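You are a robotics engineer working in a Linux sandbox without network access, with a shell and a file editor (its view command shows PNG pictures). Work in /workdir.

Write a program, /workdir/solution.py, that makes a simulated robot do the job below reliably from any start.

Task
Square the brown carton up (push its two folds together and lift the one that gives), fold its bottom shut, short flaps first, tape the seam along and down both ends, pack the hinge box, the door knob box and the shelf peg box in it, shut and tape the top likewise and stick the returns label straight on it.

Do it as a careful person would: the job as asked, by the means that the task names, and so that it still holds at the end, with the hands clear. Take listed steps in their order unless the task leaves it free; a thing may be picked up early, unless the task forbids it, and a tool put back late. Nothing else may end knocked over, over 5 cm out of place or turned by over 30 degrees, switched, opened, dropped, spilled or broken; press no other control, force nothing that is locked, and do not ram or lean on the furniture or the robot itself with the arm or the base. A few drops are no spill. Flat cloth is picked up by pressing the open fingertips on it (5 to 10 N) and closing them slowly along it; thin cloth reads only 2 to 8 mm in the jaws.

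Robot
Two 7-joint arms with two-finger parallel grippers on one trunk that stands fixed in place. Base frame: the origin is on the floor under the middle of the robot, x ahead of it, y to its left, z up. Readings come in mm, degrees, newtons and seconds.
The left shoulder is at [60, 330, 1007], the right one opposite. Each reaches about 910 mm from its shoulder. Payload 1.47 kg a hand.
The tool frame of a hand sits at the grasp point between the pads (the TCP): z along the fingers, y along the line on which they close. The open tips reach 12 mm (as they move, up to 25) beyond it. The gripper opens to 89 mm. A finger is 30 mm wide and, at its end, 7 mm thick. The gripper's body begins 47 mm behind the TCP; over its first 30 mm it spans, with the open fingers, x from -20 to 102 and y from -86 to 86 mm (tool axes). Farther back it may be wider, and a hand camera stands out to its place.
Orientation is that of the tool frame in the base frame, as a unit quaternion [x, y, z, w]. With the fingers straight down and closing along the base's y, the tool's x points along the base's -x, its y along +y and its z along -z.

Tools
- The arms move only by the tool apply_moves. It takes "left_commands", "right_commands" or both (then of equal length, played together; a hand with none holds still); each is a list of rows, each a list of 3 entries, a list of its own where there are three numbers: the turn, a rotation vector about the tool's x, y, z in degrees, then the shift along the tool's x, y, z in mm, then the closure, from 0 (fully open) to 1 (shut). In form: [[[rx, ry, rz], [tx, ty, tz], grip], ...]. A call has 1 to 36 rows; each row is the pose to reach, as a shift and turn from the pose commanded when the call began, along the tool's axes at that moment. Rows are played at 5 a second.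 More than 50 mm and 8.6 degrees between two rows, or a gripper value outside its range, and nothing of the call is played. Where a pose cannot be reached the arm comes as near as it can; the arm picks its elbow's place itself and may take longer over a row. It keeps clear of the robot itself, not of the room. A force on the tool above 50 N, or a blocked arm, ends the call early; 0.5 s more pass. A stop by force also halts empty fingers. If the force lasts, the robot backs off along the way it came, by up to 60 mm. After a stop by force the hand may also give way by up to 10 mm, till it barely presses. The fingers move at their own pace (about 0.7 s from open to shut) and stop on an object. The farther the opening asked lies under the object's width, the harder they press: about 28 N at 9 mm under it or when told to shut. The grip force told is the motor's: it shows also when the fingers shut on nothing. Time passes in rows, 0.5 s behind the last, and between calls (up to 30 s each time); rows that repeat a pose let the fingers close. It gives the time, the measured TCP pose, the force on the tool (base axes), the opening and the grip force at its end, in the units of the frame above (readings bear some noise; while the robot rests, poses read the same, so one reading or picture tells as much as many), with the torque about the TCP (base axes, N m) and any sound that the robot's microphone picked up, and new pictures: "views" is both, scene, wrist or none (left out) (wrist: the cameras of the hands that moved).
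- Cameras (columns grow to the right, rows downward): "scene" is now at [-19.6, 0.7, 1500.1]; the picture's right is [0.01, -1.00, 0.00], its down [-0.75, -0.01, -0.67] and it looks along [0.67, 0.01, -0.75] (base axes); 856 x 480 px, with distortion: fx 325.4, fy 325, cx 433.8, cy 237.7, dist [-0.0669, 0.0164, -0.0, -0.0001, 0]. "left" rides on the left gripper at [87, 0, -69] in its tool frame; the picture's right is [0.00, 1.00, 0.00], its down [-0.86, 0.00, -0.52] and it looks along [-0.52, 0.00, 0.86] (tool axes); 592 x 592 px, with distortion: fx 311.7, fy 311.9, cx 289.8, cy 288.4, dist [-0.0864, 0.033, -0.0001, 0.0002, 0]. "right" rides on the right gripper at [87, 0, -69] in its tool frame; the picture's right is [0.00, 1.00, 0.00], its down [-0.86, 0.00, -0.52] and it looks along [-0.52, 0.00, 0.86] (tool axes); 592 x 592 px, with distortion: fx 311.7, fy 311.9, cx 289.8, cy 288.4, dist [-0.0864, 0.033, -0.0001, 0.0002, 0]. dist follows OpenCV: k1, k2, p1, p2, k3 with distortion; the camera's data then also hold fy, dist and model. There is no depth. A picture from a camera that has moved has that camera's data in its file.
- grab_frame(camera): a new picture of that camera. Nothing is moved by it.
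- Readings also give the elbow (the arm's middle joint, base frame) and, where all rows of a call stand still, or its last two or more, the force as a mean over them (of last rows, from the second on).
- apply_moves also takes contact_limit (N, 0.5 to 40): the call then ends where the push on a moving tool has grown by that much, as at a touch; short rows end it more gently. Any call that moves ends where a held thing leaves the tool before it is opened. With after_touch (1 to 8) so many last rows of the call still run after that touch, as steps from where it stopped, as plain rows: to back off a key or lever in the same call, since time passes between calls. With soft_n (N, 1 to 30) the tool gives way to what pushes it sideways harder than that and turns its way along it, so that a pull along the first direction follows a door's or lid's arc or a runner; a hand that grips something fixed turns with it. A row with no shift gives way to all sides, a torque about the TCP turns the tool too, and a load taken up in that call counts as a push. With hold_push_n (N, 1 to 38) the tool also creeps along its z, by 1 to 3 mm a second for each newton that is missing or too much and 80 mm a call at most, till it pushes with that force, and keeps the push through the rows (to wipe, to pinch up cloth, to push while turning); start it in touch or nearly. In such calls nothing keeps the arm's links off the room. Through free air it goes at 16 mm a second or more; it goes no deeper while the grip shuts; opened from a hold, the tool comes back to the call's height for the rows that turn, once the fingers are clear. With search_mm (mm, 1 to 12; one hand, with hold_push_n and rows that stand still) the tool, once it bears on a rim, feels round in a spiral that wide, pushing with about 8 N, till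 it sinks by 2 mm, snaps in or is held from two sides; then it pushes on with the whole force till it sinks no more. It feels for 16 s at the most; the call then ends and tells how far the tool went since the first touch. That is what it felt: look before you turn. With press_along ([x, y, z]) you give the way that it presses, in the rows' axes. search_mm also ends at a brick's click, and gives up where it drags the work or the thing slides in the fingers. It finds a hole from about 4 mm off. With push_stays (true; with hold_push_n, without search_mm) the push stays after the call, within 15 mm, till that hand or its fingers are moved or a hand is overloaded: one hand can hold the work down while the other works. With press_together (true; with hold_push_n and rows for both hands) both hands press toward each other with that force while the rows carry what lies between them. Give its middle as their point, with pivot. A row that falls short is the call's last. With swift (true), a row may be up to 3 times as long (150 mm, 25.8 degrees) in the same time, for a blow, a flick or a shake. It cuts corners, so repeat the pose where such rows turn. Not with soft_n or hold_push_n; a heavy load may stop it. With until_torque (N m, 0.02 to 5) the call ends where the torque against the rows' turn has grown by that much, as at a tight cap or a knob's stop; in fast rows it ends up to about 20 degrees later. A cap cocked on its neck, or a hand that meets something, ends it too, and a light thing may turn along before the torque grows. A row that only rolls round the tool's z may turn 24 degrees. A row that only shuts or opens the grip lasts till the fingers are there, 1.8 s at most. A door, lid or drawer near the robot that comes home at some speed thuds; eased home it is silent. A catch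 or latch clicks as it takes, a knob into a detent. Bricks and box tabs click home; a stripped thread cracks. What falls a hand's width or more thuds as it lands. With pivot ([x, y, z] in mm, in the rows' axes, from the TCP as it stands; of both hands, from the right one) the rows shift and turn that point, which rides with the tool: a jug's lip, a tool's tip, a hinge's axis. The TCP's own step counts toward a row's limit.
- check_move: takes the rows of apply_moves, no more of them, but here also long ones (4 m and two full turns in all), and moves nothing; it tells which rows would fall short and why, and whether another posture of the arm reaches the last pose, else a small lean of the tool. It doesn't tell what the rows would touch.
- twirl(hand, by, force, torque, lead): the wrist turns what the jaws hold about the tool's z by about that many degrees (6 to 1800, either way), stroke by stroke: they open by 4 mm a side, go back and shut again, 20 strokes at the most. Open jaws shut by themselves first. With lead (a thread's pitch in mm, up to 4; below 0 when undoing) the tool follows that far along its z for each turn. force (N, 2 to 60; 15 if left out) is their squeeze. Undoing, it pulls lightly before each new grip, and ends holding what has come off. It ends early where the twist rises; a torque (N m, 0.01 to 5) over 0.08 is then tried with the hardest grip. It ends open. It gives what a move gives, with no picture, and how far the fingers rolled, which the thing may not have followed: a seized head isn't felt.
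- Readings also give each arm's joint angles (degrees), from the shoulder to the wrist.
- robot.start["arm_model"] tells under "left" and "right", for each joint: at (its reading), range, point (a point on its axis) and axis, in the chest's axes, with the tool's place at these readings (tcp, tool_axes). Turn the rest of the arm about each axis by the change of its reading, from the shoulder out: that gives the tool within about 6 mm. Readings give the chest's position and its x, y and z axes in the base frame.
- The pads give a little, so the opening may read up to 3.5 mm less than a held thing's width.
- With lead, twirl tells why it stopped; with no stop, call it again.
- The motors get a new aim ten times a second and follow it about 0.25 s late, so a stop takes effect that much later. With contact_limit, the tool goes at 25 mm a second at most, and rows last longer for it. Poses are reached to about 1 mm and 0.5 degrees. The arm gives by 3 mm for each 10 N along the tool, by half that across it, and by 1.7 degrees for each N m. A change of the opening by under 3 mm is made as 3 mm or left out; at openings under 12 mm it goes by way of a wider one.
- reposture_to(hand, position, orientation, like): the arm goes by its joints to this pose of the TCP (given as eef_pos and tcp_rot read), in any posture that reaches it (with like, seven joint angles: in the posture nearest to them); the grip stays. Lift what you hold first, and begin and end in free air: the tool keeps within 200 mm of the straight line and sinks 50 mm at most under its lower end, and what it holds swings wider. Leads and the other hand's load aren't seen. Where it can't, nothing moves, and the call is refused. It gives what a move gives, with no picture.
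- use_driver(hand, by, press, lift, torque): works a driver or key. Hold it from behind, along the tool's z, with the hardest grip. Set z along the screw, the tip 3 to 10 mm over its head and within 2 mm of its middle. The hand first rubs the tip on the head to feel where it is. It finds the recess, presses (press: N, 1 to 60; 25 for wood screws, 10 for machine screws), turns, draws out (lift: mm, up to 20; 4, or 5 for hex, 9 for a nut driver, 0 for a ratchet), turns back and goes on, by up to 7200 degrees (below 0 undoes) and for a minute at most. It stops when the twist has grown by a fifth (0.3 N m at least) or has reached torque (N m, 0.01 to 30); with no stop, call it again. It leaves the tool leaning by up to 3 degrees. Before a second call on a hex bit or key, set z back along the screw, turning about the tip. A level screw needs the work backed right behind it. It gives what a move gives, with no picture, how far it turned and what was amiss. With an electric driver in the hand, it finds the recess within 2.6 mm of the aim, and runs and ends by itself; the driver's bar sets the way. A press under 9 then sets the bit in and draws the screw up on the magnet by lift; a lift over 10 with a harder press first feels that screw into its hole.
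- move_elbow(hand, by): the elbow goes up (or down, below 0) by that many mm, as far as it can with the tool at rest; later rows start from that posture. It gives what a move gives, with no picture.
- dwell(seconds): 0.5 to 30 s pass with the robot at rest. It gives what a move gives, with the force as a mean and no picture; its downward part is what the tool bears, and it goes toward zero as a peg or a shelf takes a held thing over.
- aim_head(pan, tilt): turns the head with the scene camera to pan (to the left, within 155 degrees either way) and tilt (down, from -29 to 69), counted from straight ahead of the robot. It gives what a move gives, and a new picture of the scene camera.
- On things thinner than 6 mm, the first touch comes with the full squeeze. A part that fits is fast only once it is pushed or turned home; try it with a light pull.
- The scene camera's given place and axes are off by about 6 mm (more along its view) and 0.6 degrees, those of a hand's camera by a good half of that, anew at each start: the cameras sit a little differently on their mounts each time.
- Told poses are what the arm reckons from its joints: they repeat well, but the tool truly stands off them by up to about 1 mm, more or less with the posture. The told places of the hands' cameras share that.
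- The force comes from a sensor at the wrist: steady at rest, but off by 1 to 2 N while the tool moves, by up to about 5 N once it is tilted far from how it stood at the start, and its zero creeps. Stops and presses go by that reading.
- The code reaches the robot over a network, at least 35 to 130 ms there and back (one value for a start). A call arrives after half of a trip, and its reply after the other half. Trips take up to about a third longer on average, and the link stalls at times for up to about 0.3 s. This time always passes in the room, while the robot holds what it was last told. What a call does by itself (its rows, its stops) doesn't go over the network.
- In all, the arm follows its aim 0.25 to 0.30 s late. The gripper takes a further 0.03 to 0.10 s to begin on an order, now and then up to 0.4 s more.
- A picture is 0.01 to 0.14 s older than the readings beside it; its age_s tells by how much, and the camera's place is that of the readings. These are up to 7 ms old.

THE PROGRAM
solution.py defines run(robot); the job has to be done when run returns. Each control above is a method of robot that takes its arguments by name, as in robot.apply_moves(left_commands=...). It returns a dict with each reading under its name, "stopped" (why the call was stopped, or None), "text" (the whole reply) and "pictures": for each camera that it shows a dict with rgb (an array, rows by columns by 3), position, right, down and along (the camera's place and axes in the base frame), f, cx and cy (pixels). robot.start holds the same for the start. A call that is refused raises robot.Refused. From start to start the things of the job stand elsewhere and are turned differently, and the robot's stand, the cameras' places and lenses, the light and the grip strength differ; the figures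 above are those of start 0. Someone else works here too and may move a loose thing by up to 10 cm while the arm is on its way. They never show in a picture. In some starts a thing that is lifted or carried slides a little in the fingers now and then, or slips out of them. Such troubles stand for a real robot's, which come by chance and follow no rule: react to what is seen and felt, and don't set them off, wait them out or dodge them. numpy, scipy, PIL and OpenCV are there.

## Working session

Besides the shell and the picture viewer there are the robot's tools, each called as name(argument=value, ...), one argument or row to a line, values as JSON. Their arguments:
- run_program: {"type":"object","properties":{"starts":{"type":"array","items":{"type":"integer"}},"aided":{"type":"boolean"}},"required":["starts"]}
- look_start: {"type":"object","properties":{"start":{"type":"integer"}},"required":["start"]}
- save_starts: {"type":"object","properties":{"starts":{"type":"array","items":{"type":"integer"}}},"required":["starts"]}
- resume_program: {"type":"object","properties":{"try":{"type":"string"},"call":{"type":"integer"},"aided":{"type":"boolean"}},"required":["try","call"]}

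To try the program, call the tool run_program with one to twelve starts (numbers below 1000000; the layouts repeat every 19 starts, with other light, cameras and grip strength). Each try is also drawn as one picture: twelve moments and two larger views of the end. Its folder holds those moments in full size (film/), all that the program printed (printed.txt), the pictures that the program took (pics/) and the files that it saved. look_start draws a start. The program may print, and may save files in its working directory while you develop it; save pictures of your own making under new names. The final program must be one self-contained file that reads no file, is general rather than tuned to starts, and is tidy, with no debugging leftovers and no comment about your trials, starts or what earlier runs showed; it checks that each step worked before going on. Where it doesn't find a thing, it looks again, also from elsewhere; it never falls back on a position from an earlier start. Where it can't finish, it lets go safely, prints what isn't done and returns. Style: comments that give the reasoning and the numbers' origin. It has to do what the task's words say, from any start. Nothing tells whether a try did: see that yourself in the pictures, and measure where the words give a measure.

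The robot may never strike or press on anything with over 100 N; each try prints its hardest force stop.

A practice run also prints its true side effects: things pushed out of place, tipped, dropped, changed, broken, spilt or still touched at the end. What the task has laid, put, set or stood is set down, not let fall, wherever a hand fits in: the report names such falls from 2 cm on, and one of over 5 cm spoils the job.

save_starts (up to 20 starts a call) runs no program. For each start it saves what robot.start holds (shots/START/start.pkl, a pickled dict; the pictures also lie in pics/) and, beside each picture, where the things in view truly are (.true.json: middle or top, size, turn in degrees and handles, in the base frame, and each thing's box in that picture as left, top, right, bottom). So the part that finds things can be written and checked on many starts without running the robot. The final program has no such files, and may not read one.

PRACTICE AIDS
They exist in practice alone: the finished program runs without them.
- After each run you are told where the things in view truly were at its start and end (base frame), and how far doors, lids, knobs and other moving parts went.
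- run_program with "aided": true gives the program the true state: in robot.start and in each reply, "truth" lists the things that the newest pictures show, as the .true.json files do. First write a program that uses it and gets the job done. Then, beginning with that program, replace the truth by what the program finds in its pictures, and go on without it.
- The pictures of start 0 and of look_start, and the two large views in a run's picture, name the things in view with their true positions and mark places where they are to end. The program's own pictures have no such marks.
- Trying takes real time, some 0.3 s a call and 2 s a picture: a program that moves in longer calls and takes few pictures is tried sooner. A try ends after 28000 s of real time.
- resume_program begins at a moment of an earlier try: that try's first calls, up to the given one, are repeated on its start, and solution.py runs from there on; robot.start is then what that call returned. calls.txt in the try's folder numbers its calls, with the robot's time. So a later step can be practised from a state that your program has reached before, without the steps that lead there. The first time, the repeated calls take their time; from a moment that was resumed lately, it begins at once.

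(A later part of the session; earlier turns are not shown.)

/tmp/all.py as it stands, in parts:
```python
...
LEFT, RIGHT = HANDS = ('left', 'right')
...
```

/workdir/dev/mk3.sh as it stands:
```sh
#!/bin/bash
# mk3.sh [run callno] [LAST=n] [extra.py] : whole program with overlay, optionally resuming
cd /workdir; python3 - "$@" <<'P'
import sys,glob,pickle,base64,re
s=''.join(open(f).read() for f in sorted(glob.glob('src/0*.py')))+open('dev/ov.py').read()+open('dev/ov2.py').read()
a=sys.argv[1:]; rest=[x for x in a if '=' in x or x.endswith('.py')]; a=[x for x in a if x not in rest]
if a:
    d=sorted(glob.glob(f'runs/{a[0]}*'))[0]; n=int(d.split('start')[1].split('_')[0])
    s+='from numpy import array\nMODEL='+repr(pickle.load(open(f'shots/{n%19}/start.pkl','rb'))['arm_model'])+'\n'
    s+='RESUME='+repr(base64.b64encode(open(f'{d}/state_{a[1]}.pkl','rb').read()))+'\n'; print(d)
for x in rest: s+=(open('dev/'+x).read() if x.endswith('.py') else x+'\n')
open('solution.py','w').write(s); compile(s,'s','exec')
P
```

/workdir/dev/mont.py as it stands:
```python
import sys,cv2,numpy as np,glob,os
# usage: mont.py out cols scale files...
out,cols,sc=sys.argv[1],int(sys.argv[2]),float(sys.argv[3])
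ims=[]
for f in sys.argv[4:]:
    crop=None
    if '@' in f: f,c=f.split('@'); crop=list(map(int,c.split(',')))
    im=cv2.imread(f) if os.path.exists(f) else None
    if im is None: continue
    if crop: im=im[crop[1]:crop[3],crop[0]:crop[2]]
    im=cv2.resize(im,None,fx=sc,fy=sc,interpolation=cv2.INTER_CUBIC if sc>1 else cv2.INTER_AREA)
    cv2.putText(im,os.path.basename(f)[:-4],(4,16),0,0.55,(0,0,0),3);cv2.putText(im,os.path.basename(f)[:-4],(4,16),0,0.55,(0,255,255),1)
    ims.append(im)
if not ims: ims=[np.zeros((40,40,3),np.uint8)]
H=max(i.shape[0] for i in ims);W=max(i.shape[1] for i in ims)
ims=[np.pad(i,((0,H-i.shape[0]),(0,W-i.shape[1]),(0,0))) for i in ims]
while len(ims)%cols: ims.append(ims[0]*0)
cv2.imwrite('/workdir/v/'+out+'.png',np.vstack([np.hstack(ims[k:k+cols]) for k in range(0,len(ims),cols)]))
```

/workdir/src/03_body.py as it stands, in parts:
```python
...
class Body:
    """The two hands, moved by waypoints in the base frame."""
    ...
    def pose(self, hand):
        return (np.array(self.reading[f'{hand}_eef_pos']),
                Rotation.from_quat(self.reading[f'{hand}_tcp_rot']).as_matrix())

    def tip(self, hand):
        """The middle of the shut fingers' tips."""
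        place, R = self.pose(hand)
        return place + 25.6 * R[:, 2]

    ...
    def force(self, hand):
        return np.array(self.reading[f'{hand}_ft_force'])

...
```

```bash
cd /workdir; T(){ awk -v a=$2 -v b=$3 '{n=substr($1,2)+0; if(n>=a&&n<=b)print}' runs/$1/trace.txt | sed 's/  */ /g;s/\[ /[/g;s/ app / /;s/ w=0.0//g' | cut -c1-170; }; declare -f T > dev/T.sh; for x in "13 52 55" "14 35 39" "15 81 85" "44 31 34" "50 51 55" "17 31 38" "41 72 79"; do set -- $x; echo $1; T 068_start$1 $2 $3; done; python3 -c "
import PIL.Image as I; print(I.open('runs/068_start13/0056_scene.png').size)"; cd runs/068_start13; python3 ../../dev/mont.py a 2 2 0056_scene.png@250,60,650,330 ../068_start14/0040_scene.png@250,60,650,330
```

```text
13
#52 t=84 |r [642.4 -466.1 724.1] F=[0.3 -0.7 -0.2] STOP
#53 t=85 |l [486.1 -122.9 719.5] F=[-12.7 21.2 12.2] |r [640.2 -469.3 729.4] F=[9.1 -18. 0.4]
#54 t=89 |l [488.8 -124.6 719.6] F=[-9. 18. 9.2] |r [639.8 -467.5 757.1] F=[6.7 -14.5 1.3]
#55 t=95 |l [530.4 -224.3 724. ] F=[-0.2 0.8 0.7] |r [631. -440.1 859.5] F=[0.2 -1.4 0.9] STOP
14
#35 t=62 |r [550.3 -453.7 723.8] F=[0.2 -0.7 0.3] STOP
#36 t=64 |l [571.8 -74.1 720.5] F=[-1.9 19.3 5.6] |r [550.3 -453.9 726. ] F=[-0.5 -18.8 0.2]
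#37 t=67 |l [573.8 -76. 720.7] F=[1.9 17.2 4.5] |r [550.2 -451.3 754.4] F=[-0.6 -14.8 1.1]
#38 t=73 |l [563. -204.3 724.3] F=[-1.1 3.5 0.9] |r [552.2 -421. 857.9] F=[-0.2 -1.2 1.3]
#39 t=77 |l [566.4 -118.2 721.6] F=[-0.5 0.8 0.8] |r [554.7 -446.1 856.3] F=[0.5 0.2 -0.4] STOP
15
#81 t=134 |l [589.6 -121. 719.3] F=[-3.7 19.6 6.6] |r [601.8 -500.2 727.9] F=[1.6 -18.5 -0.4]
#82 t=137 |l [593.1 -122.6 719.7] F=[1. 16.9 5.2] |r [602.2 -497.3 755.6] F=[0.6 -14.9 0.7]
#83 t=144 |l [592. -250.2 723.3] F=[0.4 2.4 -0.1] |r [602.3 -466.5 858.8] F=[0.6 -2. 0. ]
#84 t=147 |l [587.1 -164.2 719.8] F=[0.3 0. -0.1] |r [604.8 -492.9 860. ] F=[-11.5 -6.4 41.6]
#85 t=149 |l [588.5 -159.8 719.8] F=[0.6 -0.1 1. ] |r [608.7 -511.2 854.4] F=[1.3 0.8 -0.5] STOP
44
#31 t=55 |r [578.8 -367.8 724.5] F=[0.3 0.1 -0.2] STOP
#32 t=57 |l [582.8 11.2 720.8] F=[-2.8 17.7 5.8] |r [578.8 -368.2 725.2] F=[0.3 -17.1 -0.2]
#33 t=61 |l [585.7 9.4 721.6] F=[0.5 17.8 5.9] |r [579.1 -365. 754.2] F=[-0.2 -13.8 1.1]
#34 t=67 |l [580.6 -102.8 723.6] F=[0.6 1. 0.3] |r [578.1 -340.2 859.8] F=[0.3 -0.9 0.4] STOP
50
#51 t=86 |l [593.9 -22.5 719.8] F=[-3.2 18.1 4.7] |r [601.2 -401.3 725.7] F=[0.7 -16.9 0. ]
#52 t=90 |l [597.2 -24.5 720. ] F=[0.8 17.2 3.7] |r [601.7 -399. 755.1] F=[0.2 -14.5 1.7]
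#53 t=96 |l [594.3 -152. 724. ] F=[0.6 4.5 -2.9] |r [601.2 -369.5 858.5] F=[0. -1.8 0.9]
#54 t=100 |l [591.3 -66.5 721.7] F=[-0.1 0.9 -0.7] |r [604.8 -394.7 859.1] F=[-14.2 -7.8 42.5]
#55 t=101 |l [592.5 -64.3 720.6] F=[-0.1 0.9 -0.4] |r [606.9 -405.9 859.3] F=[0.2 -0.2 2.3] STOP
17
#31 t=57 |r [551.3 -390.6 724.5] F=[0. -0.1 -0.6] STOP
#32 t=59 |l [580.8 -12.5 720.8] F=[-1.8 17.7 5.9] |r [552.1 -391.1 724.6] F=[-1.2 -18.2 -0.6]
#33 t=62 |l [583.1 -14. 721.6] F=[1.9 16.8 5.4] |r [552.8 -387.6 754.1] F=[-1.2 -14.1 0.6]
#34 t=68 |l [568.2 -142.9 724.8] F=[-1.7 2.5 0.9] |r [554.2 -359.4 857.8] F=[-0.2 -1.6 0.1]
#35 t=72 |l [574.8 -55.2 721.3] F=[-0.3 2.3 0. ] |r [553.6 -377.2 832.7] F=[-0.1 -3.3 2.6]
#36 t=74 |l [574.7 -48.8 722.1] F=[-0.9 0.1 0.6] |r [551.5 -404.9 811.6] F=[-0.3 0. -0.7]
#37 t=76 |l [575.8 -28.6 781.2] F=[-0.8 0. 0.7] |r [549.5 -425.2 841. ] F=[-0.1 0. -0.8]
#38 t=78 |l [559.8 -17.4 912.4] F=[-1. 0.1 0.5] |r [530. -420.4 971.2] F=[-0.1 -0.2 -0.3]
41
#72 t=118 |r [660.6 -473.8 724.4] F=[0.2 -0.1 0. ] STOP
#73 t=120 |l [663.8 -95.1 720.1] F=[-1.6 17. 3. ] |r [659.6 -475. 727.6] F=[0.4 -16.7 0.2]
#74 t=124 |l [666.7 -97.2 720.3] F=[1.5 16.6 1.9] |r [660.2 -472.5 756.6] F=[0.4 -15.2 1.9]
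#75 t=130 |l [660.5 -225.1 724.3] F=[0.6 1.7 0. ] |r [660.6 -442.1 858.9] F=[0.5 -0.9 1.7]
#76 t=133 |l [659.2 -138.6 722.2] F=[-0.2 0. -0.6] |r [662.6 -469.2 858.8] F=[-9.8 -7.3 37.2]
#77 t=135 |l [659.4 -130.7 722. ] F=[0. 0.1 -0.4] |r [661.6 -487.9 812.4] F=[0.4 0.5 0.6]
#78 t=137 |l [659.5 -110.6 780.9] F=[-0.1 0.3 -0.5] |r [661.5 -507.4 841.9] F=[0.2 0.5 0.7]
#79 t=139 |l [643.7 -99.3 911.5] F=[-0.1 0.4 -0.1] |r [642.6 -502. 972.2] F=[0.2 0.6 0.9]
(856, 480)
```

View /workdir/v/a.png

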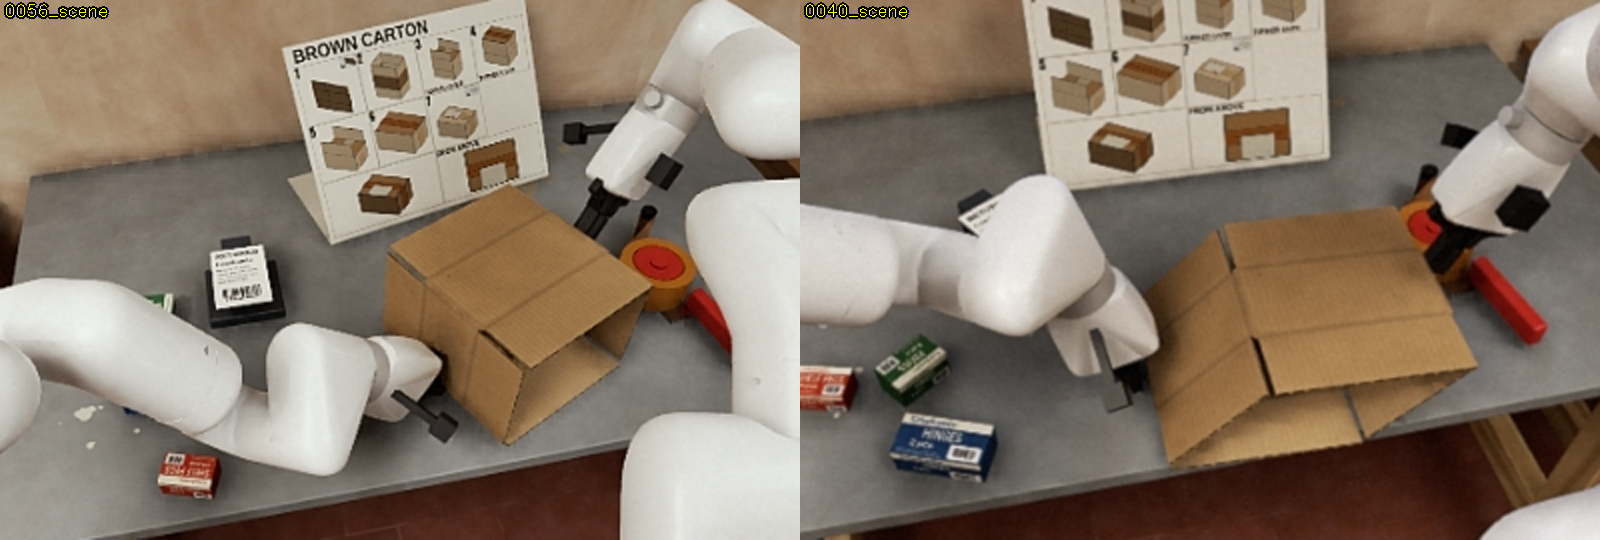

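```bash
cd /workdir; ls runs/063_start13 | grep -v -E '^[0-9]{4}_|state_'; grep -n -A22 '^def squaring_ways' runs/063_start13/*.py | cut -c1-150 | head -30; grep -n -A16 'The left tips stand on the bench' runs/063_start13/*.py | cut -c1-150; . dev/T.sh; T 068_start10 143 149; T 068_start16 57 63; T 068_start13 116 120
```

```text
calls.txt
film
film.png
log.txt
pics
printed.txt
solution.py
842:def squaring_ways(flat, left_tip, right_tip):
843-    """The left tips stay behind their fold; the right ones ride up with the fold that gives."""
844-    ways = {LEFT: [], RIGHT: []}
845-    # The squeeze is what the arms give by under the push: most of it goes into starting the
846-    # creases. The fingers lean away from the rising walls, the right tips creep under the
847-    # corner, and both hands drift to the right to make room for the left one's lean.
848-    for skew, squeeze, left_lean, right_lean, under in (
849-            (2, 8, 7, 8, 0), (3.2, 12, 7, 8, 0), (3.5, 22, 7, 8, 0), (8, 20, 7, 8, 0),
850-            (13, 13, 7, 8, 0), (20, 9, 7, 8, 0), (30, 7, 7, 10, 1), (40, 5, 10, 15, 3),
851-            (50, 3, 18, 20, 5), (60, 2, 28, 25, 8), (75, 1, 38, 30, 10), (88, 0, 45, 35, 12),
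852-            (96, 0, 48, 35, 12)):
853-        wall = flat.along * cos(skew) + UP * sin(skew)
854-        drift = flat.along * 0.8 * SHORT * (1 - cos(skew))
855-        ways[LEFT].append(fingertips(
856-            left_tip + drift + flat.along * squeeze + UP * (7 * sin(left_lean) - 0.8),
857-            leaning(flat.along, left_lean, -flat.across)))
858-        ways[RIGHT].append(fingertips(
859-            right_tip + drift - flat.along * (squeeze + SHORT) + wall * (SHORT - under) - UP * 5.2,
860-            leaning(-flat.along, right_lean, flat.across)))
861-    return ways
862-
863-
864-def at_flap(hinge, out, fold, radius):
1294:        # The left tips stand on the bench. The right ones stay 8.5 over it, where they meet the
1295-        # upper wall's edge, and push the carton against the left ones.
1296-        for hand, lift in ((LEFT, 0.5), (RIGHT, 8.5)):
1297-            body.shift({hand: -24 * UP}, step=1.5, contact_limit=2)
1298-            require(abs(body.tip(hand)[2] - BENCH) < 4.5, 'the fingertips did not reach the bench')
1299-            body.shift({hand: lift * UP})
1300-        body.shift({LEFT: 13 * flat.along}, step=3)
1301-        require(body.shift({RIGHT: -35 * flat.along}, step=3, contact_limit=3), 'no fold was felt')
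1302-        ways = squaring_ways(flat, body.tip(LEFT), body.tip(RIGHT))
1303-        body.move({hand: way[:5] for hand, way in ways.items()}, step=3)
1304-        body.move({hand: way[5:] for hand, way in ways.items()}, step=6, swing=4)
1305-        body.move({hand: way[:-6:-1] for hand, way in ways.items()}, step=10, swing=5)
1306-        body.shift({LEFT: -8 * flat.along, RIGHT: 30 * flat.along - 20 * UP}, step=6)
1307-        body.shift({LEFT: -20 * flat.along + 60 * UP, RIGHT: 20 * flat.along + 30 * UP}, step=15)
1308-        self.rise(130, *HANDS)
1309-        self.carton = lying_tube(flat.at(-35, 0, 0), flat.yaw, 40)
1310-        tube = self.see_carton(flat)
#143 t=235 |l [581. -172.7 720.6] F=[-0.8 1.6 0.7] |r [689. -475.3 832.3] F=[1.2 -2.9 4.5]
#144 t=237 |l [577.7 -166.7 720.4] F=[0.2 -0.1 -0.1] |r [699.3 -501.9 810.5] F=[-0.2 0.2 0.3]
#145 t=238 |l [571.5 -146.9 780.6] F=[0.3 0.1 -0.4] |r [705.6 -521.1 840.2] F=[0.1 0.1 0.1]
#146 t=241 |l [557.2 -134.9 910.5] F=[0. 0.2 -0.3] |r [687.4 -515.8 969.8] F=[-0.1 0.3 0.6]
#147 t=244 |l [474.5 142.3 1105.2] F=[-0.1 -0.2 -0.2] |r [453.9 -414.4 1105.1] F=[-0.1 0.1 0.3]
#148 t=246 rep |l [478.9 129.2 1114.6] F=[-0.5 -0.5 -0.6]
#149 t=248 |l [454.5 130.7 1116.5] F=[-0.2 -0.4 -0.6] w=88.8 |r [464.6 -411.6 1109.8] F=[0.2 0.7 0.2] w=88.8
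#57 t=105 |l [630.4 -265.9 723.4] F=[2.1 1.2 -0.8] |r [656.9 -481.7 858.3] F=[0.1 -1.2 0.7]
#58 t=109 |l [619.7 -180.8 719.8] F=[1.2 0.1 0.2] |r [661.1 -507. 858.8] F=[-7. -7.5 35. ]
#59 t=111 |l [619.5 -173.2 719.7] F=[0.4 0.4 2. ] |r [662.1 -526.7 810.8] F=[0.3 0. -1.7]
#60 t=114 |l [617. -153.2 780.2] F=[1.1 -0.2 -0.4] |r [664.4 -546.5 841.3] F=[0.4 0.2 -0.2]
#61 t=115 |l [601.1 -140.7 909.2] F=[0.8 -0.6 -0.8] |r [646.6 -540.1 970.9] F=[0.4 0.1 -0.2]
#62 t=118 |l [465. 142. 1105.5] F=[1.8 0.3 0.4] |r [448. -411.6 1105.7] F=[0.1 0.1 0. ]
#63 t=119 rep |l [466.4 152.8 1164.7] F=[2.6 0.3 -0.8]
#116 t=197 |l [474.8 -142.2 719.3] F=[-10.7 16.8 9.4] |r [666. -469.7 759.9] F=[7.3 -13.1 3.6]
#117 t=204 |l [537.9 -250.2 724. ] F=[-0.5 1.3 -0.2] |r [650.8 -440.9 858.3] F=[0.4 -0.7 1.1]
#118 t=207 |l [493.7 -175.4 720.7] F=[0.3 0.1 0.1] |r [659.5 -454.8 830.6] F=[0.3 -0.1 -0.6]
#119 t=209 |l [489.1 -169.1 720.3] F=[0.2 -0.3 0.2] |r [675.2 -480.6 810.8] F=[0.2 0. -0.1]
#120 t=210 |l [479.2 -151.7 780.4] F=[0.1 0. -0.1] |r [685.8 -498.3 840.5] F=[0.3 0. -0.3]
```

```bash
cd /workdir; cat > dev/x_sq.py <<'P'

_mv = Body.move
def _mv2(b, ways, step=45, swing=8, **o):
    if sys._getframe(1).f_code.co_name == 'square_up' and step in (6, 10) and len(ways) == 2 and len(ways[LEFT]) > 3:
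        for l, r in zip(ways[LEFT], ways[RIGHT]):
            _mv(b, {LEFT: [l], RIGHT: [r]}, step, swing)
            b.robot.T = {}; b.robot.grab_frame(camera='right')
            print('  ', b.robot.n, b.tip(RIGHT), b.pose(RIGHT)[0] - b.aim[RIGHT][0], b.force(RIGHT), b.force(LEFT), [t['now'] for k, t in b.robot.T.items() if k.endswith('wall')][:1])
        return False
    return _mv(b, ways, step, swing, **o)
Body.move = _mv2
P
dev/mk3.sh 068_start44 15 LAST=3 x_sq.py
```

```text
runs/068_start44
```

resume_program(
  try="068_start44",
  call=15,
  aided=true,
)

```text
start 44: the program ran to its end; ended at 93 s after 54 calls; force stops 0; side effects: none; picture: runs/069_start44/film.png
truly, at the start (base frame, mm): brown carton middle [578.0, -105.0, 722.0], turned -90.0 degrees; hinge box middle [466.0, 127.0, 738.0], turned 111.0 degrees; brown carton inside top [533.0, -105.0, 798.0], turned -90.0 degrees; door knob box middle [574.0, 126.0, 739.0], turned -176.0 degrees; shelf peg box middle [590.0, 293.0, 735.0], turned -9.0 degrees; returns label middle [703.0, 130.0, 795.0], turned -90.0 degrees; brown carton front bottom flap middle [489.0, -105.0, 722.0], turned to 0.0 degrees (shut 90.0, open 0.0); brown carton left bottom flap middle [493.0, -70.0, 728.0], turned to 0.0 degrees (shut 90.0, open 0.0); brown carton back bottom flap middle [489.0, -255.0, 731.0], turned to 0.0 degrees (shut 90.0, open 0.0); brown carton left wall middle [578.0, -70.0, 728.0], turned to 2.0 degrees (shut 90.0, open 0.0); brown carton back wall middle [578.0, -255.0, 731.0], turned to 178.0 degrees (shut 90.0, open 0.0); brown carton left top flap middle [663.0, -70.0, 728.0], turned to 0.0 degrees (shut 90.0, open 0.0); brown carton front top flap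 middle [667.0, -105.0, 722.0], turned to 0.0 degrees (shut 90.0, open 0.0); brown carton back top flap middle [667.0, -255.0, 731.0], turned to 0.0 degrees (shut 90.0, open 0.0); label feeder middle [729.0, 130.0, 757.0], turned -90.0 degrees
truly, at the end (base frame, mm): brown carton middle [580.0, -145.0, 722.0], turned -90.0 degrees; hinge box middle [466.0, 127.0, 738.0], turned 111.0 degrees; brown carton inside top [535.0, -145.0, 798.0], turned -90.0 degrees; door knob box middle [574.0, 126.0, 739.0], turned -176.0 degrees; shelf peg box middle [590.0, 293.0, 735.0], turned -9.0 degrees; returns label middle [703.0, 130.0, 795.0], turned -90.0 degrees; brown carton back bottom flap middle [490.0, -259.0, 822.0], turned to 0.0 degrees (shut 90.0, open 0.0); brown carton back wall middle [579.0, -260.0, 822.0], turned to 140.0 degrees (shut 90.0, open 0.0); brown carton right bottom flap middle [494.0, -313.0, 770.0], turned to -0.0 degrees (shut 90.0, open 0.0); brown carton right wall middle [579.0, -314.0, 771.0], turned to 40.0 degrees (shut 90.0, open 0.0); brown carton back top flap middle [668.0, -261.0, 822.0], turned to 0.0 degrees (shut 90.0, open 0.0); brown carton right top flap middle [664.0, -314.0, 770.0], turned to -0.0 degrees (shut 90.0, open 0.0); red tape gun middle [612.0, -506.0, 749.0], turned 10.0 degrees; brown carton left bottom flap middle [495.0, -91.0, 773.0], turned to 0.0 degrees (shut 90.0, open 0.0); brown carton left wall middle [580.0, -91.0, 773.0], turned to 40.0 degrees (shut 90.0, open 0.0)
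truly, parts that move: brown carton front bottom flap turns from 90 (shut) to 0 (open) degrees: 0 at the start, 0 to 0 on the way, 0 at the end; brown carton left bottom flap turns from 90 (shut) to 0 (open) degrees: 0 at the start, 0 to 0 on the way, 0 at the end; brown carton back bottom flap turns from 90 (shut) to 0 (open) degrees: 0 at the start, 0 to 0 on the way, 0 at the end; brown carton left wall turns from 90 (shut) to 0 (open) degrees: 2 at the start, 2 to 97.1 on the way, 40 at the end; brown carton back wall turns from 90 (shut) to 0 (open) degrees: 178 at the start, 82.9 to 178 on the way, 140 at the end; brown carton left top flap turns from 90 (shut) to 0 (open) degrees: 0 at the start, 0 to 0 on the way, 0 at the end; brown carton front top flap turns from 90 (shut) to 0 (open) degrees: 0 at the start, 0 to 0.7 on the way, 0.7 at the end; brown carton back top flap turns from 90 (shut) to 0 (open) degrees: 0 at the start, 0 to 0 on the way, 0 at the end
```

```bash
cd /workdir; dev/L 1
```

```text
== runs/069_start44
[2] #15 35 [578. -363.7 771. ] [0.4 -8.8 1.2] [0.3 -9.8 1.2] [0.7 13.3 4.1] [20.5]
 37 [578.2 -362. 795.3] [0.6 -6.7 1.7] [-0.1 -7.8 2.2] [0.8 11.3 3.5] [30.7]
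 39 [578.6 -358.4 817.5] [0.9 -5.1 3.2] [0.1 -6.8 2.4] [-0.6 10.4 3.4] [41.1]
 41 [579.1 -355.2 834.5] [1.4 -4.4 3.4] [0.2 -5.4 2.9] [0.3 7.3 -0.7] [50.2]
 43 [579.1 -350.8 847.2] [1.4 -4.4 4. ] [0.5 -5.2 4.9] [0.2 8.1 0. ] [59.4]
 45 [579.8 -346. 861.6] [2. -4.3 5.8] [-0.3 -4.8 7.5] [-0.1 8.9 0.5] [73.1]
 47 [577.9 -337.8 859.7] [0.3 -0.2 1.2] [-0.5 -1.2 0.3] [-0.9 2.4 0.5] [89.1]
 49 [577.7 -335.2 858.4] [0.1 -0.4 0.5] [-0.1 -1.4 0.2] [-0.3 2.7 0. ] [97.1]
 51 [577.8 -335.2 858.5] [0.2 -0.4 0.6] [-0.4 -1. 0. ] [-0.2 2. -0.5] [97.1]
 53 [577.6 -337.9 859.6] [-0. -0.3 1.1] [0.1 -0.7 0.3] [-0.4 2.7 0.4] [88.7]
 55 [578.3 -342.8 859.5] [0.7 -1.1 3.7] [-1.8 -1. 5.4] [-0.1 0.2 0.1] [86.0]
 57 [579.4 -350. 859.6] [1.6 -4. 16.2] [-9.1 -3.5 24.9] [-0.3 0.1 0.3] [83.6]
 59 [581.7 -360.8 858.3] [3.5 -10.4 27. ] [-15. -9.1 43.2] [-0.1 0.3 0.2] [79.7]
[3] #69 end wall 141
```

```bash
cd /workdir/runs/069_start44; python3 ../../dev/mont.py a 3 2.2 0041_right.png@190,250,400,420 0045_right.png@190,250,400,420 0047_right.png@190,250,400,420 0049_right.png@190,250,400,420 0055_right.png@190,250,400,420 0059_right.png@190,250,400,420
```

```text
(no output)
```

View /workdir/v/a.png

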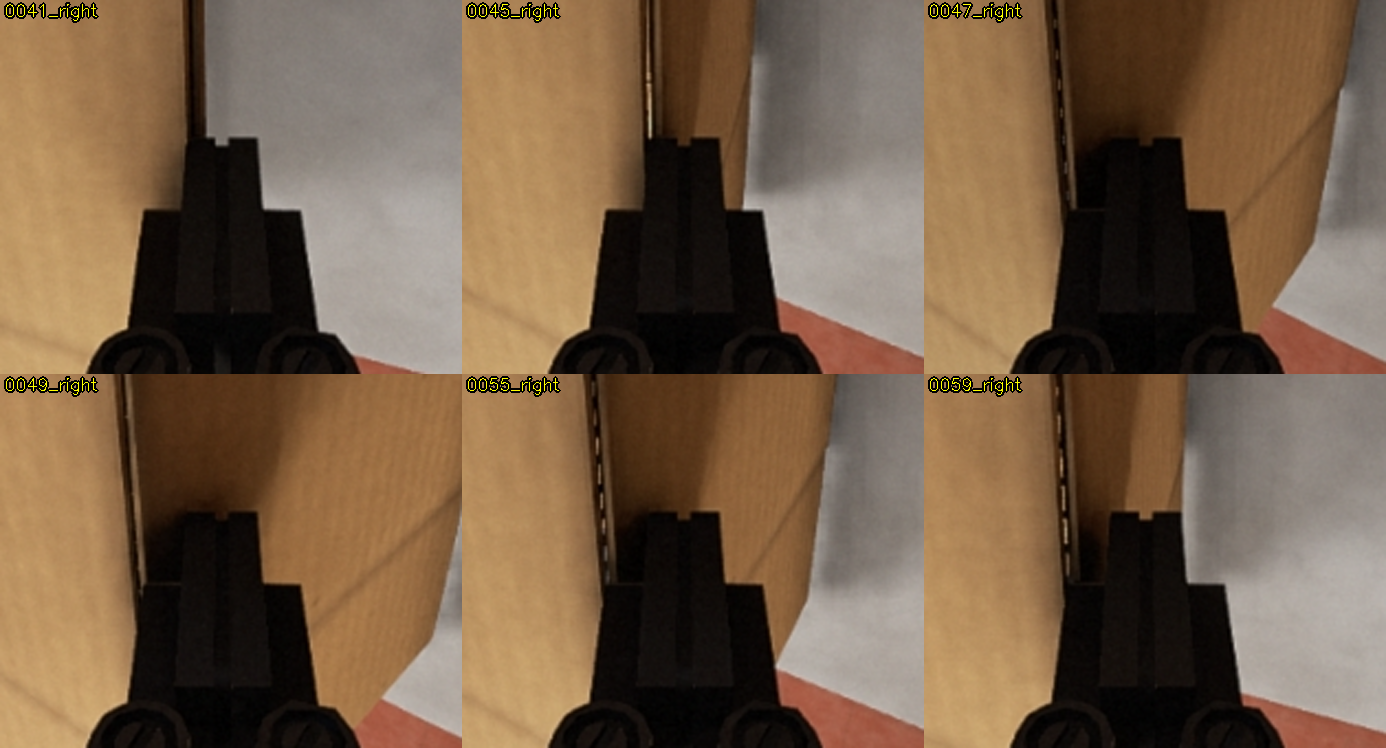

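```bash
cd /workdir; . dev/T.sh; T 068_start10 288 322 | sed 's/|l.*|r/|r/' | awk 'NR<9||NR%2==0||NR>25'; grep -h sites runs/068_start{10,13,14,15}/log.txt; T 068_start14 524 554 | sed 's/|l.*|r/|r/' | awk 'NR<8||NR%3==0||NR>22'
```

```text
#288 t=507 |r [549.1 -228. 1081.1] F=[0.3 0.7 -4. ] w=22.0
#289 t=508 |r [549. -227.9 1081.2] F=[0.5 0.5 -4.1] w=22.0
#290 t=509 |l [563.7 -187.4 908.1] F=[-0.3 -0.6 7.8]
#291 t=510 |r [549. -228. 1081.2] F=[0.6 0.7 -3.9] w=22.0
#292 t=511 |r [549. -228. 1081.2] F=[0.2 0.7 -4. ] w=22.0
#293 t=511 |r [549. -227.9 1081.2] F=[0.4 0.6 -4. ] w=22.0
#294 t=512 |r [549. -228. 1081.2] F=[0.3 0.6 -4.1] w=22.0
#295 t=513 |r [549. -228. 1081.2] F=[0.5 0.5 -4. ] w=22.0
#297 t=525 |r [378.7 -28.1 1032.5] F=[-0.7 2.5 11.3] w=24.8
#299 t=526 |r [382.5 -32.9 1032.2] F=[-0.4 2.9 11.5] w=25.2
#301 t=528 |r [386.8 -37.8 1031.9] F=[-0.5 2.6 11.1] w=25.2
#303 t=530 |r [391.4 -43.5 1032. ] F=[-0.8 2.2 10.6] w=25.2
#305 t=532 |r [395.9 -49.3 1032.2] F=[-0.6 2.7 10.7] w=25.2
#307 t=533 |r [400.5 -54.2 1031.1] F=[-0.7 2.2 10.8] w=25.6
#309 t=535 |r [404.7 -59. 1031.2] F=[-0.6 2.6 10.3] w=25.6
#311 t=536 |r [409.6 -64.5 1031.8] F=[-0.7 2. 10.4] w=25.6
#313 t=538 |r [413.7 -69.4 1031.5] F=[-0.7 2.3 10.4] w=25.6
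#315 t=540 |r [414.2 -69.3 1031.3] F=[-0.1 2.4 10.1] w=25.6
#316 t=542 |r [414.3 -69.5 1031.3] F=[0.2 1.8 10. ] w=25.6
#317 t=543 |r [409.1 -83. 1112.3] F=[0.3 0.9 -4.4] w=22.0
#318 t=546 |r [409.1 -83.5 1112.2] F=[0.9 1. -4.4] w=22.0
#319 t=547 rep |r [408.9 -83.4 1112.3] F=[0.7 0.7 -3.9] w=22.0
#320 t=549 rep |r [409. -83.4 1112.3] F=[0.3 0.8 -4.3] w=22.0
#321 t=551 |r [409. -83.4 1112.3] F=[0.6 0.9 -4. ] w=22.0
  sites [ 627 -308  -70] [ 605 -170  -80] [ 533 -254  -55] [ 554 -130    0]
  sites [ 565 -296  -58] [ 593 -170  -80] [ 617 -218  -39] [ 566 -154    0]
  sites [ 558 -267  -94] [ 605 -170  -80] [ 533 -218  -51] [ 578 -142    0]
  sites [ 591 -315  -88] [ 557 -206  -80] [ 533 -266  -55] [ 554 -178    0]
#524 t=937 |r [546.2 -202.4 1013.8] F=[1.1 -1.2 9.4] w=28.9
#525 t=938 |r [546.3 -202.4 1014. ] F=[1. -1.3 9.4] w=28.9
#526 t=939 |r [546.3 -202.4 1014. ] F=[1.3 -1. 9.5] w=28.9
#527 t=940 |r [546.3 -202.4 1014. ] F=[1.2 -1.1 9.1] w=28.9
#528 t=940 |r [546.3 -202.4 1014. ] F=[1.3 -1. 8.9] w=28.9
#529 t=941 |r [546.2 -202.4 1014. ] F=[1.6 -1.2 9.1] w=28.9
#530 t=949 |r [426.3 -38.7 984.5] F=[1.3 -1.5 5. ] w=25.7
#532 t=954 |r [393.6 6.4 953.6] F=[0.9 0.5 11.9] w=27.7
#535 t=956 |r [400.5 -3.5 953.5] F=[0.5 0.6 11.5] w=27.7
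#538 t=958 |r [407.4 -12.9 953.1] F=[0.5 0.6 11.4] w=28.1
#541 t=961 |r [415. -22.3 952.7] F=[0.3 0.4 10.9] w=28.1
#544 t=964 |r [422.1 -32.3 952.7] F=[0.5 0.3 10.5] w=28.1
#546 t=965 |r [426.4 -38.2 952.5] F=[0.7 0.7 10.4] w=28.1
#547 t=966 |r [428.8 -42.2 953.1] F=[1. 0.7 10.3] w=28.1
#549 t=968 |r [429. -42.5 953. ] F=[1.1 0.7 9.9] w=28.1
#550 t=971 |r [429.1 -42.7 952.9] F=[1.1 0.7 10. ] w=28.1
#551 t=973 |r [417.7 -66.4 1113.6] F=[1.2 -0.6 -2.7] w=21.8
#552 t=976 |l [442.6 132.1 1104.1] F=[-1.7 0.7 1.3] w=16.0
#553 t=977 |l [451.1 129.8 1104.4] F=[-2.6 1.3 1.3] w=88.9
```

```bash
cd /workdir; . dev/T.sh; T 068_start10 258 298 | awk 'NR==1||NR==4||(NR>12&&NR<22)||NR>36'; echo; T 068_start14 508 532 | awk 'NR<8||NR>20'; echo;  T 068_start39 209 234 | awk 'NR<8||NR>19'; cd runs; python3 ../dev/mont.py a 2 1.6 068_start10/0314_scene.png@220,40,680,400 068_start14/0548_scene.png@220,40,680,400
```

```text
#258 t=460 rep |l [495.2 -186.6 902.1] F=[-0.1 2.2 11.3] w=34.9 |r [616.3 -515. 1354.8] F=[0.6 1.1 -4.1] w=22.0
#261 t=465 |l [495.3 -186.7 902. ] F=[-1.3 2.5 11.4] w=34.9 |r [638.1 -334.1 1162.8] F=[0.1 -0.1 -4.5] w=22.0
#270 t=474 |l [494. -185.8 901.6] F=[-3.3 5.6 11.8] w=34.9 |r [632.4 -327.3 1042.5] F=[6. -5.5 -3.6] w=22.8
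#271 t=475 |l [494. -185.8 901.5] F=[-3.5 5.6 11.6] w=34.9 |r [631.9 -326.8 1042.7] F=[6.1 -5.6 -3.6] w=22.8
#272 t=476 |l [493.9 -185.8 901.5] F=[-3.4 5.6 11.4] w=35.1 |r [630.7 -325.8 1043. ] F=[6.8 -6. -3.4] w=23.2
#273 t=484 |l [490.7 -187.1 900.5] F=[-6.2 4.1 9.7] w=35.6 |r [557.6 -236.7 1082.9] F=[7.6 -6.5 -2.3] w=28.0
#274 t=485 |l [490.6 -187.1 900.6] F=[-6.4 4.5 10. ] w=35.6 |r [554.6 -233.6 1082.5] F=[7.5 -7.5 -2.3] w=28.4
#275 t=486 |l [504.2 -164.9 962.3] F=[0.3 0. -0.1] w=34.0 |r [548.9 -227.9 1080.9] F=[0.2 0.8 -4.4] w=22.0
#276 t=488 |l [476.7 145.8 1101.1] F=[0.3 -0.2 -0.2] w=34.0 |r [549.2 -228.3 1080.9] F=[0.4 0.3 -4.2] w=22.0
#277 t=490 rep |l [433.1 157.8 1053.3] F=[0.4 0.3 0.7] w=34.0 |r [549.1 -228.1 1081.1] F=[0.6 0.7 -4. ] w=22.0
#278 t=491 rep |l [392.5 174.1 1024.5] F=[0.4 0.1 0.4] w=34.0 |r [549.2 -228. 1081.1] F=[0.5 0.6 -4.1] w=22.0
#294 t=512 |l [563.7 -187.7 903.7] F=[-0.4 -0.8 9.8] |r [549. -228. 1081.2] F=[0.3 0.6 -4.1] w=22.0
#295 t=513 |l [563.7 -187.4 903. ] F=[-0.4 -0.6 10.4] |r [549. -228. 1081.2] F=[0.5 0.5 -4. ] w=22.0
#296 t=521 |l [563.5 -185.9 901.3] F=[-2.5 2.3 8.5] |r [417.1 -73.1 1062.1] F=[1.8 0.8 2.7] w=22.4
#297 t=525 |l [564.2 -185.9 901.5] F=[-0.5 1.1 8.1] |r [378.7 -28.1 1032.5] F=[-0.7 2.5 11.3] w=24.8
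#298 t=526 |l [564.2 -185.9 901.5] F=[-0.4 1.1 8. ] |r [380.3 -30.3 1031.8] F=[-0.7 2.2 11.4] w=25.2

#508 t=905 |l [494.5 -152.7 827.3] F=[-2.6 5.6 14.1] w=34.3 |r [617.3 -306.6 966.7] F=[4. -5. -2.8] w=21.8
#509 t=906 |l [494.5 -152.7 827.3] F=[-2.5 5.6 13.8] w=34.3 |r [616.7 -306.3 966.7] F=[4.2 -5.2 -3.1] w=21.8
#510 t=907 |l [494.5 -152.7 827.3] F=[-3.2 6.6 14.6] w=34.3 |r [616.3 -305. 966.6] F=[4.7 -5.3 -3.7] w=22.2
#511 t=915 |l [495.3 -151.7 826.4] F=[-1. 5.5 12. ] w=34.7 |r [549.7 -206.2 1013.4] F=[1.6 -1.1 7.8] w=29.2
#512 t=916 |l [495.3 -151.8 826.4] F=[-1.5 5.8 12.5] w=34.7 |r [546.5 -202.7 1013.7] F=[1.3 -1.7 8.5] w=28.9
#513 t=917 |l [505.3 -131.9 889.4] F=[-1.2 0.9 0.4] w=33.5 |r [546.3 -202.5 1013.5] F=[1.1 -1.4 8.7] w=28.9
#514 t=919 |l [477.4 147. 1101.8] F=[-1.2 0.5 0.3] w=33.5 |r [546.3 -202.5 1013.6] F=[1.1 -1.5 9. ] w=28.9
#528 t=940 |l [559.6 -158.9 828.2] F=[-3.4 2.2 8.5] |r [546.3 -202.4 1014. ] F=[1.3 -1. 8.9] w=28.9
#529 t=941 |l [559.7 -159. 827.9] F=[-4.3 3.1 11.1] |r [546.2 -202.4 1014. ] F=[1.6 -1.2 9.1] w=28.9
#530 t=949 |l [559.8 -159. 827.9] F=[-4. 2.8 10.9] |r [426.3 -38.7 984.5] F=[1.3 -1.5 5. ] w=25.7
#531 t=953 |l [559.8 -159.1 827.9] F=[-3.6 2.6 11. ] |r [391.1 9.6 954.1] F=[-0.2 1.5 12.8] w=27.7
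#532 t=954 |l [559.8 -159.1 827.8] F=[-3.9 2.9 11.1] |r [393.6 6.4 953.6] F=[0.9 0.5 11.9] w=27.7

#209 t=385 |l [549.6 -121.4 902.7] F=[-2.7 3.8 11.5] w=34.3 |r [720.7 -217.1 1043.9] F=[6.8 -4.9 -3.2] w=22.4
#210 t=386 |l [549.6 -121.4 902.7] F=[-2.7 3.8 11.7] w=34.3 |r [719.6 -217.1 1044. ] F=[6.9 -4.7 -3. ] w=22.8
#211 t=387 |l [549.6 -121.4 902.7] F=[-2.8 3.7 11.5] w=34.3 |r [718.9 -216.7 1044. ] F=[7.3 -4.8 -2.9] w=22.8
#212 t=394 |l [550.9 -120.5 900.4] F=[0.2 2.8 8.1] w=34.7 |r [618. -147.2 1091.2] F=[0.8 -1.3 6.1] w=22.4
#213 t=395 |l [550.9 -120.5 900.3] F=[0.4 2.6 7.8] w=34.7 |r [614.1 -144.4 1090.7] F=[1. -1.2 6.2] w=22.4
#214 t=396 |l [550.9 -97.4 962.3] F=[0.5 0.2 0.3] w=33.7 |r [614.1 -143.8 1091. ] F=[1. -0.5 6.4] w=22.4
#215 t=399 |l [482.4 148.8 1099.9] F=[0.3 0. 0.7] w=33.7 |r [614. -143.6 1091.1] F=[1.2 -0.1 6.1] w=22.4
#228 t=422 |l [613.9 -101.4 903. ] F=[-0.2 1.5 1.7] |r [613.8 -143.6 1091.1] F=[0.4 -0.1 6.3] w=22.1
#229 t=423 |l [613.9 -101.6 901.8] F=[-2.4 2.8 6.8] |r [613.7 -143.6 1091.2] F=[0.4 -0.1 6.3] w=22.1
#230 t=424 |l [613.9 -101.6 901.5] F=[-3.8 4.7 9. ] |r [613.6 -143.5 1091.1] F=[0.6 -0.3 6.1] w=22.1
#231 t=431 |l [614.1 -101.8 901.6] F=[-2.8 3.1 7.9] |r [442.8 -33.3 1061.6] F=[0.4 -1.2 4.6] w=22.1
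#232 t=435 |l [614.9 -102. 901.6] F=[-1.4 2.2 7.7] |r [394.5 -3.6 1020.6] F=[0.3 -0.6 -3.8] w=22.1
#233 t=436 |l [614.9 -102. 901.6] F=[-1.6 2.3 7.8] |r [397.7 -4.9 1021.3] F=[0. -0.2 -3.8] w=22.1
#234 t=437 |l [614.9 -102. 901.6] F=[-1.3 2.2 7.7] |r [400.2 -7.3 1020.4] F=[0.1 -0.5 -3.5] w=22.1
```

View /workdir/v/a.png

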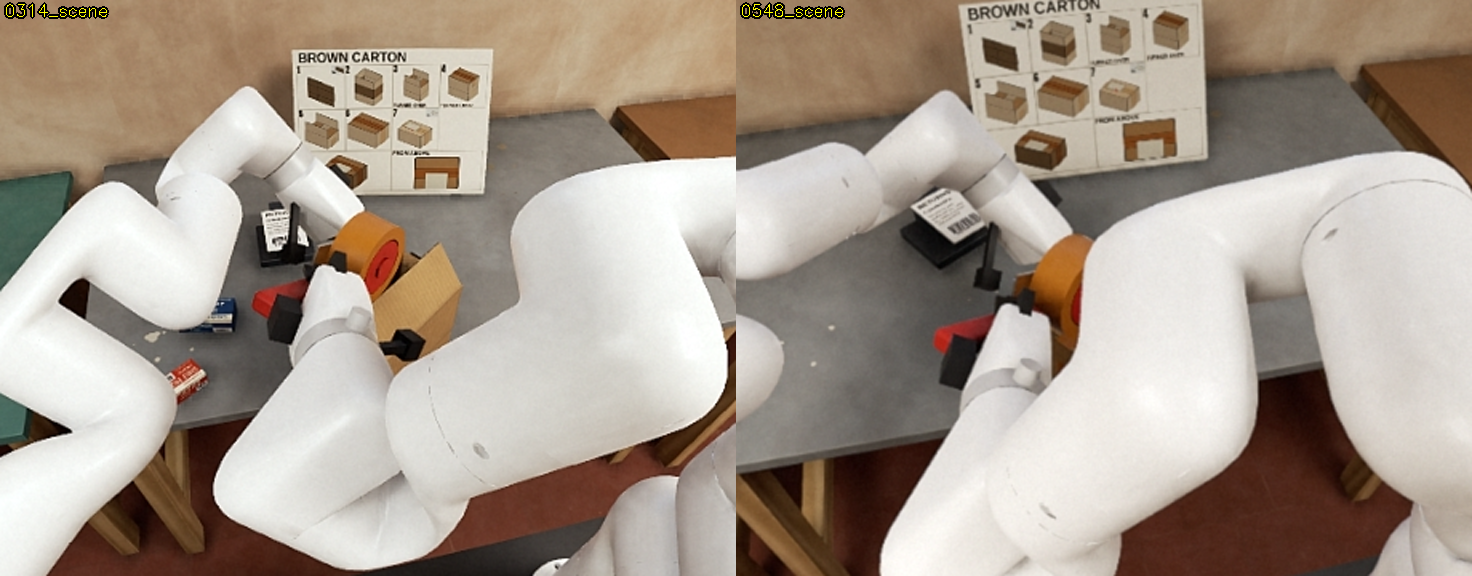

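```bash
cd /workdir; . dev/T.sh; T 068_start16 383 411 | grep -v rep | sed 's/ w=88..//g' | sed -n '3,7p;$p'; T 068_start41 408 412 | head -5; echo; T 068_start39 576 579;  T 068_start39 612 614; T 068_start39 646 650; T 068_start41 522 526;  T 068_start50 583 587; sed -n '323,325p' runs/068_start10/calls.txt | cut -c1-300; cd runs; ls 068_start15 | grep -E '^03[0-6].*png' | tr '\n' ' '
```

```text
#386 t=716 |l [552.7 -142.7 790.8] F=[18.3 -16.3 8.1] |r [662. -249. 774.] F=[-13.4 8.5 7. ]
#387 t=716 |l [553.2 -143.3 790. ] F=[5.1 -3. 14.7] |r [661.2 -248.3 773.9] F=[-1.2 3.3 2.3]
#388 t=718 |l [561.1 -150.6 853.3] F=[1.1 0.1 -0.2] |r [647.3 -238.9 852.9] F=[0.2 -0.3 -0.1]
#389 t=720 |l [550.2 -139.3 963.6] F=[1. 0.4 0. ] |r [630. -241.3 962.4] F=[0.5 0. 0.3]
#390 t=722 |l [473.7 149.4 1103.6] F=[1.4 0. -0.6] |r [446.2 -415.7 1102.9] F=[0.5 0.1 0. ]
#411 t=765 |l [578.3 -97.7 883. ] F=[1.5 1.1 -0.5] w=44.6 |r [554.5 -231.9 876.6] F=[-0.3 -1.3 1.9] STOP
#408 t=756 |l [529.6 -76.4 873.1] F=[0.5 -0.4 -0.6] |r [749.4 -266.8 872.9] F=[-0.3 -0.7 0.3]
#409 t=760 |l [576.4 -116.6 778.3] F=[9.7 -8.2 0.2] |r [704.7 -225.1 773.6] F=[-7.5 4.8 5. ]
#410 t=761 |l [578.1 -117.9 774.8] F=[2. -1.9 1.2] |r [700.7 -224.5 773.1] F=[-1.4 1. 1.7]
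#411 t=763 |l [592.7 -130.5 853.4] F=[0.4 -0.3 -1.2] |r [686. -212.6 853.2] F=[-0.1 -0.3 0.8]
#412 t=765 |l [580.5 -120.7 963.7] F=[0.5 -0.4 -0.6] |r [670.1 -215.4 963.5] F=[-0.2 0. 0.8]

#577 t=1050 |l [601.2 126. 810.2] F=[0.8 0.8 0.4] w=29.6
#578 t=1053 |l [658.9 110.5 795.5] F=[1.1 0.7 0.4] w=29.6
#579 t=1054 |l [660.8 109.7 804.1] F=[0.1 2. 10.1] w=0.3
#612 t=1095 |l [601.4 125.8 810.4] F=[0.9 0.7 0.5] w=29.6
#613 t=1098 |l [659.2 109.7 794.8] F=[1. 0.5 0.4] w=29.6
#614 t=1100 |l [661.6 109.6 803.5] F=[0. 1. 10.2] w=0.3
#648 t=1139 |l [600.4 126.7 810.4] F=[1. 0.6 0.6] w=30.3
#649 t=1142 |l [657.8 111.5 794.7] F=[1. 0.5 0.3] w=30.3
#650 t=1143 |l [659.7 111.1 803.4] F=[-0.6 1.3 10.6] w=0.7
#522 t=978 |l [736.8 41.5 945.6] F=[-0.1 -0.5 -0.3] w=29.6
#525 t=980 |l [737. 42.2 809.7] F=[0.1 -0.3 -0.4] w=29.6
#526 t=984 |l [797. 47.5 794.3] F=[-0.1 -0.3 -0.4] w=29.6
#583 t=1084 |l [667.9 137.8 944.7] F=[-0.1 1.2 -2.9] w=30.0
#586 t=1086 |l [665.6 137.2 810.1] F=[0. 1. -2.6] w=30.0
#587 t=1090 |l [721.2 116.9 795.5] F=[0. 1.2 -2.3] w=30.0
323 554.4 s apply_moves
324 556.0 s apply_moves
325 557.9 s reposture_to
0301_right.png 0304_right.png 0311_scene.png 0323_left.png 0324_right.png 0326_left.png 0327_right.png 0329_left.png 0330_right.png 0333_scene.png 0338_left.png 0339_right.png 0341_left.png 0342_right.png 0344_left.png 0345_right.png 0348_scene.png 0352_left.png 0353_right.png 0355_left.png 0356_right.png 0358_left.png 0359_right.png 0362_scene.png 0369_left.png 
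```

```bash
cd /workdir; . dev/T.sh; T 068_start41 527 527; T 068_start50 588 588; T 068_start13 570 571;  T 068_start45 597 598; T 068_start15 305 310; T 068_start10 323 330; cd runs; python3 ../dev/mont.py a 3 0.8 068_start15/0324_right.png 068_start15/0330_right.png 068_start15/0390_right.png 068_start16/0379_left.png 068_start16/0367_left.png 068_start39/0580_scene.png@200,100,600,400 2>&1 | tail -1; ls 068_start16 | grep -E '^03[5-9].*png' | tr '\n' ' ';  ls 068_start15 | grep -E '^03[89].*png' | tr '\n' ' '
```

```text
#527 t=985 |l [799.1 47.7 804.5] F=[-2.6 1.9 10.1] w=0.8
#588 t=1091 |l [721.9 116.3 800.5] F=[-2.8 1.7 3.2] w=1.9
#570 t=1034 |l [677.3 12.7 795.6] F=[0. -0.5 0.8] w=29.6
#571 t=1035 |l [678.3 13. 801.1] F=[-2.3 1.3 7.5] w=2.1
#597 t=1069 |l [705.1 112. 794.4] F=[-0.5 -0.1 0. ] w=30.0
#598 t=1070 |l [707. 111.7 803.1] F=[-4. 2.8 10.8] w=1.1
#305 t=527 |l [494.3 -201.3 905.3] F=[-0.1 0.2 7.8] w=34.7
#306 t=528 |l [494.2 -201.2 902.2] F=[-0.6 1.3 8.1] w=34.3
#307 t=529 |l [494.3 -201.2 902. ] F=[-0.9 2.4 10.1] w=34.3
#308 t=530 |l [494.5 -201. 901.8] F=[-1. 3.3 11.4] w=34.7
#309 t=532 |l [494.4 -201.1 901.4] F=[0.3 2.1 11.3] w=34.7 |r [622.7 -636.2 779.6] F=[0.1 0.1 -5.1] w=22.1
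#310 t=534 |l [493.8 -201.9 906.4] F=[-0.4 1.4 6. ] w=34.0 |r [623. -636.4 980.6] F=[0. 0.1 -0.8] STOP
#323 t=554 |r [527.3 -445.1 1162.6] F=[0.4 0.8 -4.4] w=22.0
#324 t=556 |l [464.1 131. 1112.9] F=[-0.4 -0.3 -0.1] w=88.8 |r [518.4 -439.5 1188.6] F=[0.7 0.3 -4.1] w=22.0
#325 t=558 rep |r [670.1 -442.7 1305. ] F=[0.5 0.1 -4.5] w=22.0
#326 t=560 rep |r [704.6 -414.9 1347.6] F=[0.4 0.8 -3.9] w=22.0
#327 t=561 rep |r [711.7 -381.5 1360.2] F=[0.7 0.6 -3.9] w=22.0
#328 t=562 rep |r [647.6 -353. 1283.7] F=[0.8 1. -3.9] w=22.0
#329 t=564 rep |r [470.9 -409.4 1176.7] F=[0.1 0.8 -4.5] w=22.0
#330 t=565 |l [453.1 131.3 1113.3] F=[-0.1 -0.4 -0.1] w=88.8 |r [453.6 -408.7 1108.3] F=[0.7 0.6 0.1] w=88.8
0352_left.png 0355_left.png 0360_right.png 0361_scene.png 0368_left.png 0378_left.png 0379_right.png 0380_scene.png 0384_right.png 0385_scene.png 0388_right.png 0391_right.png 0392_scene.png 
```

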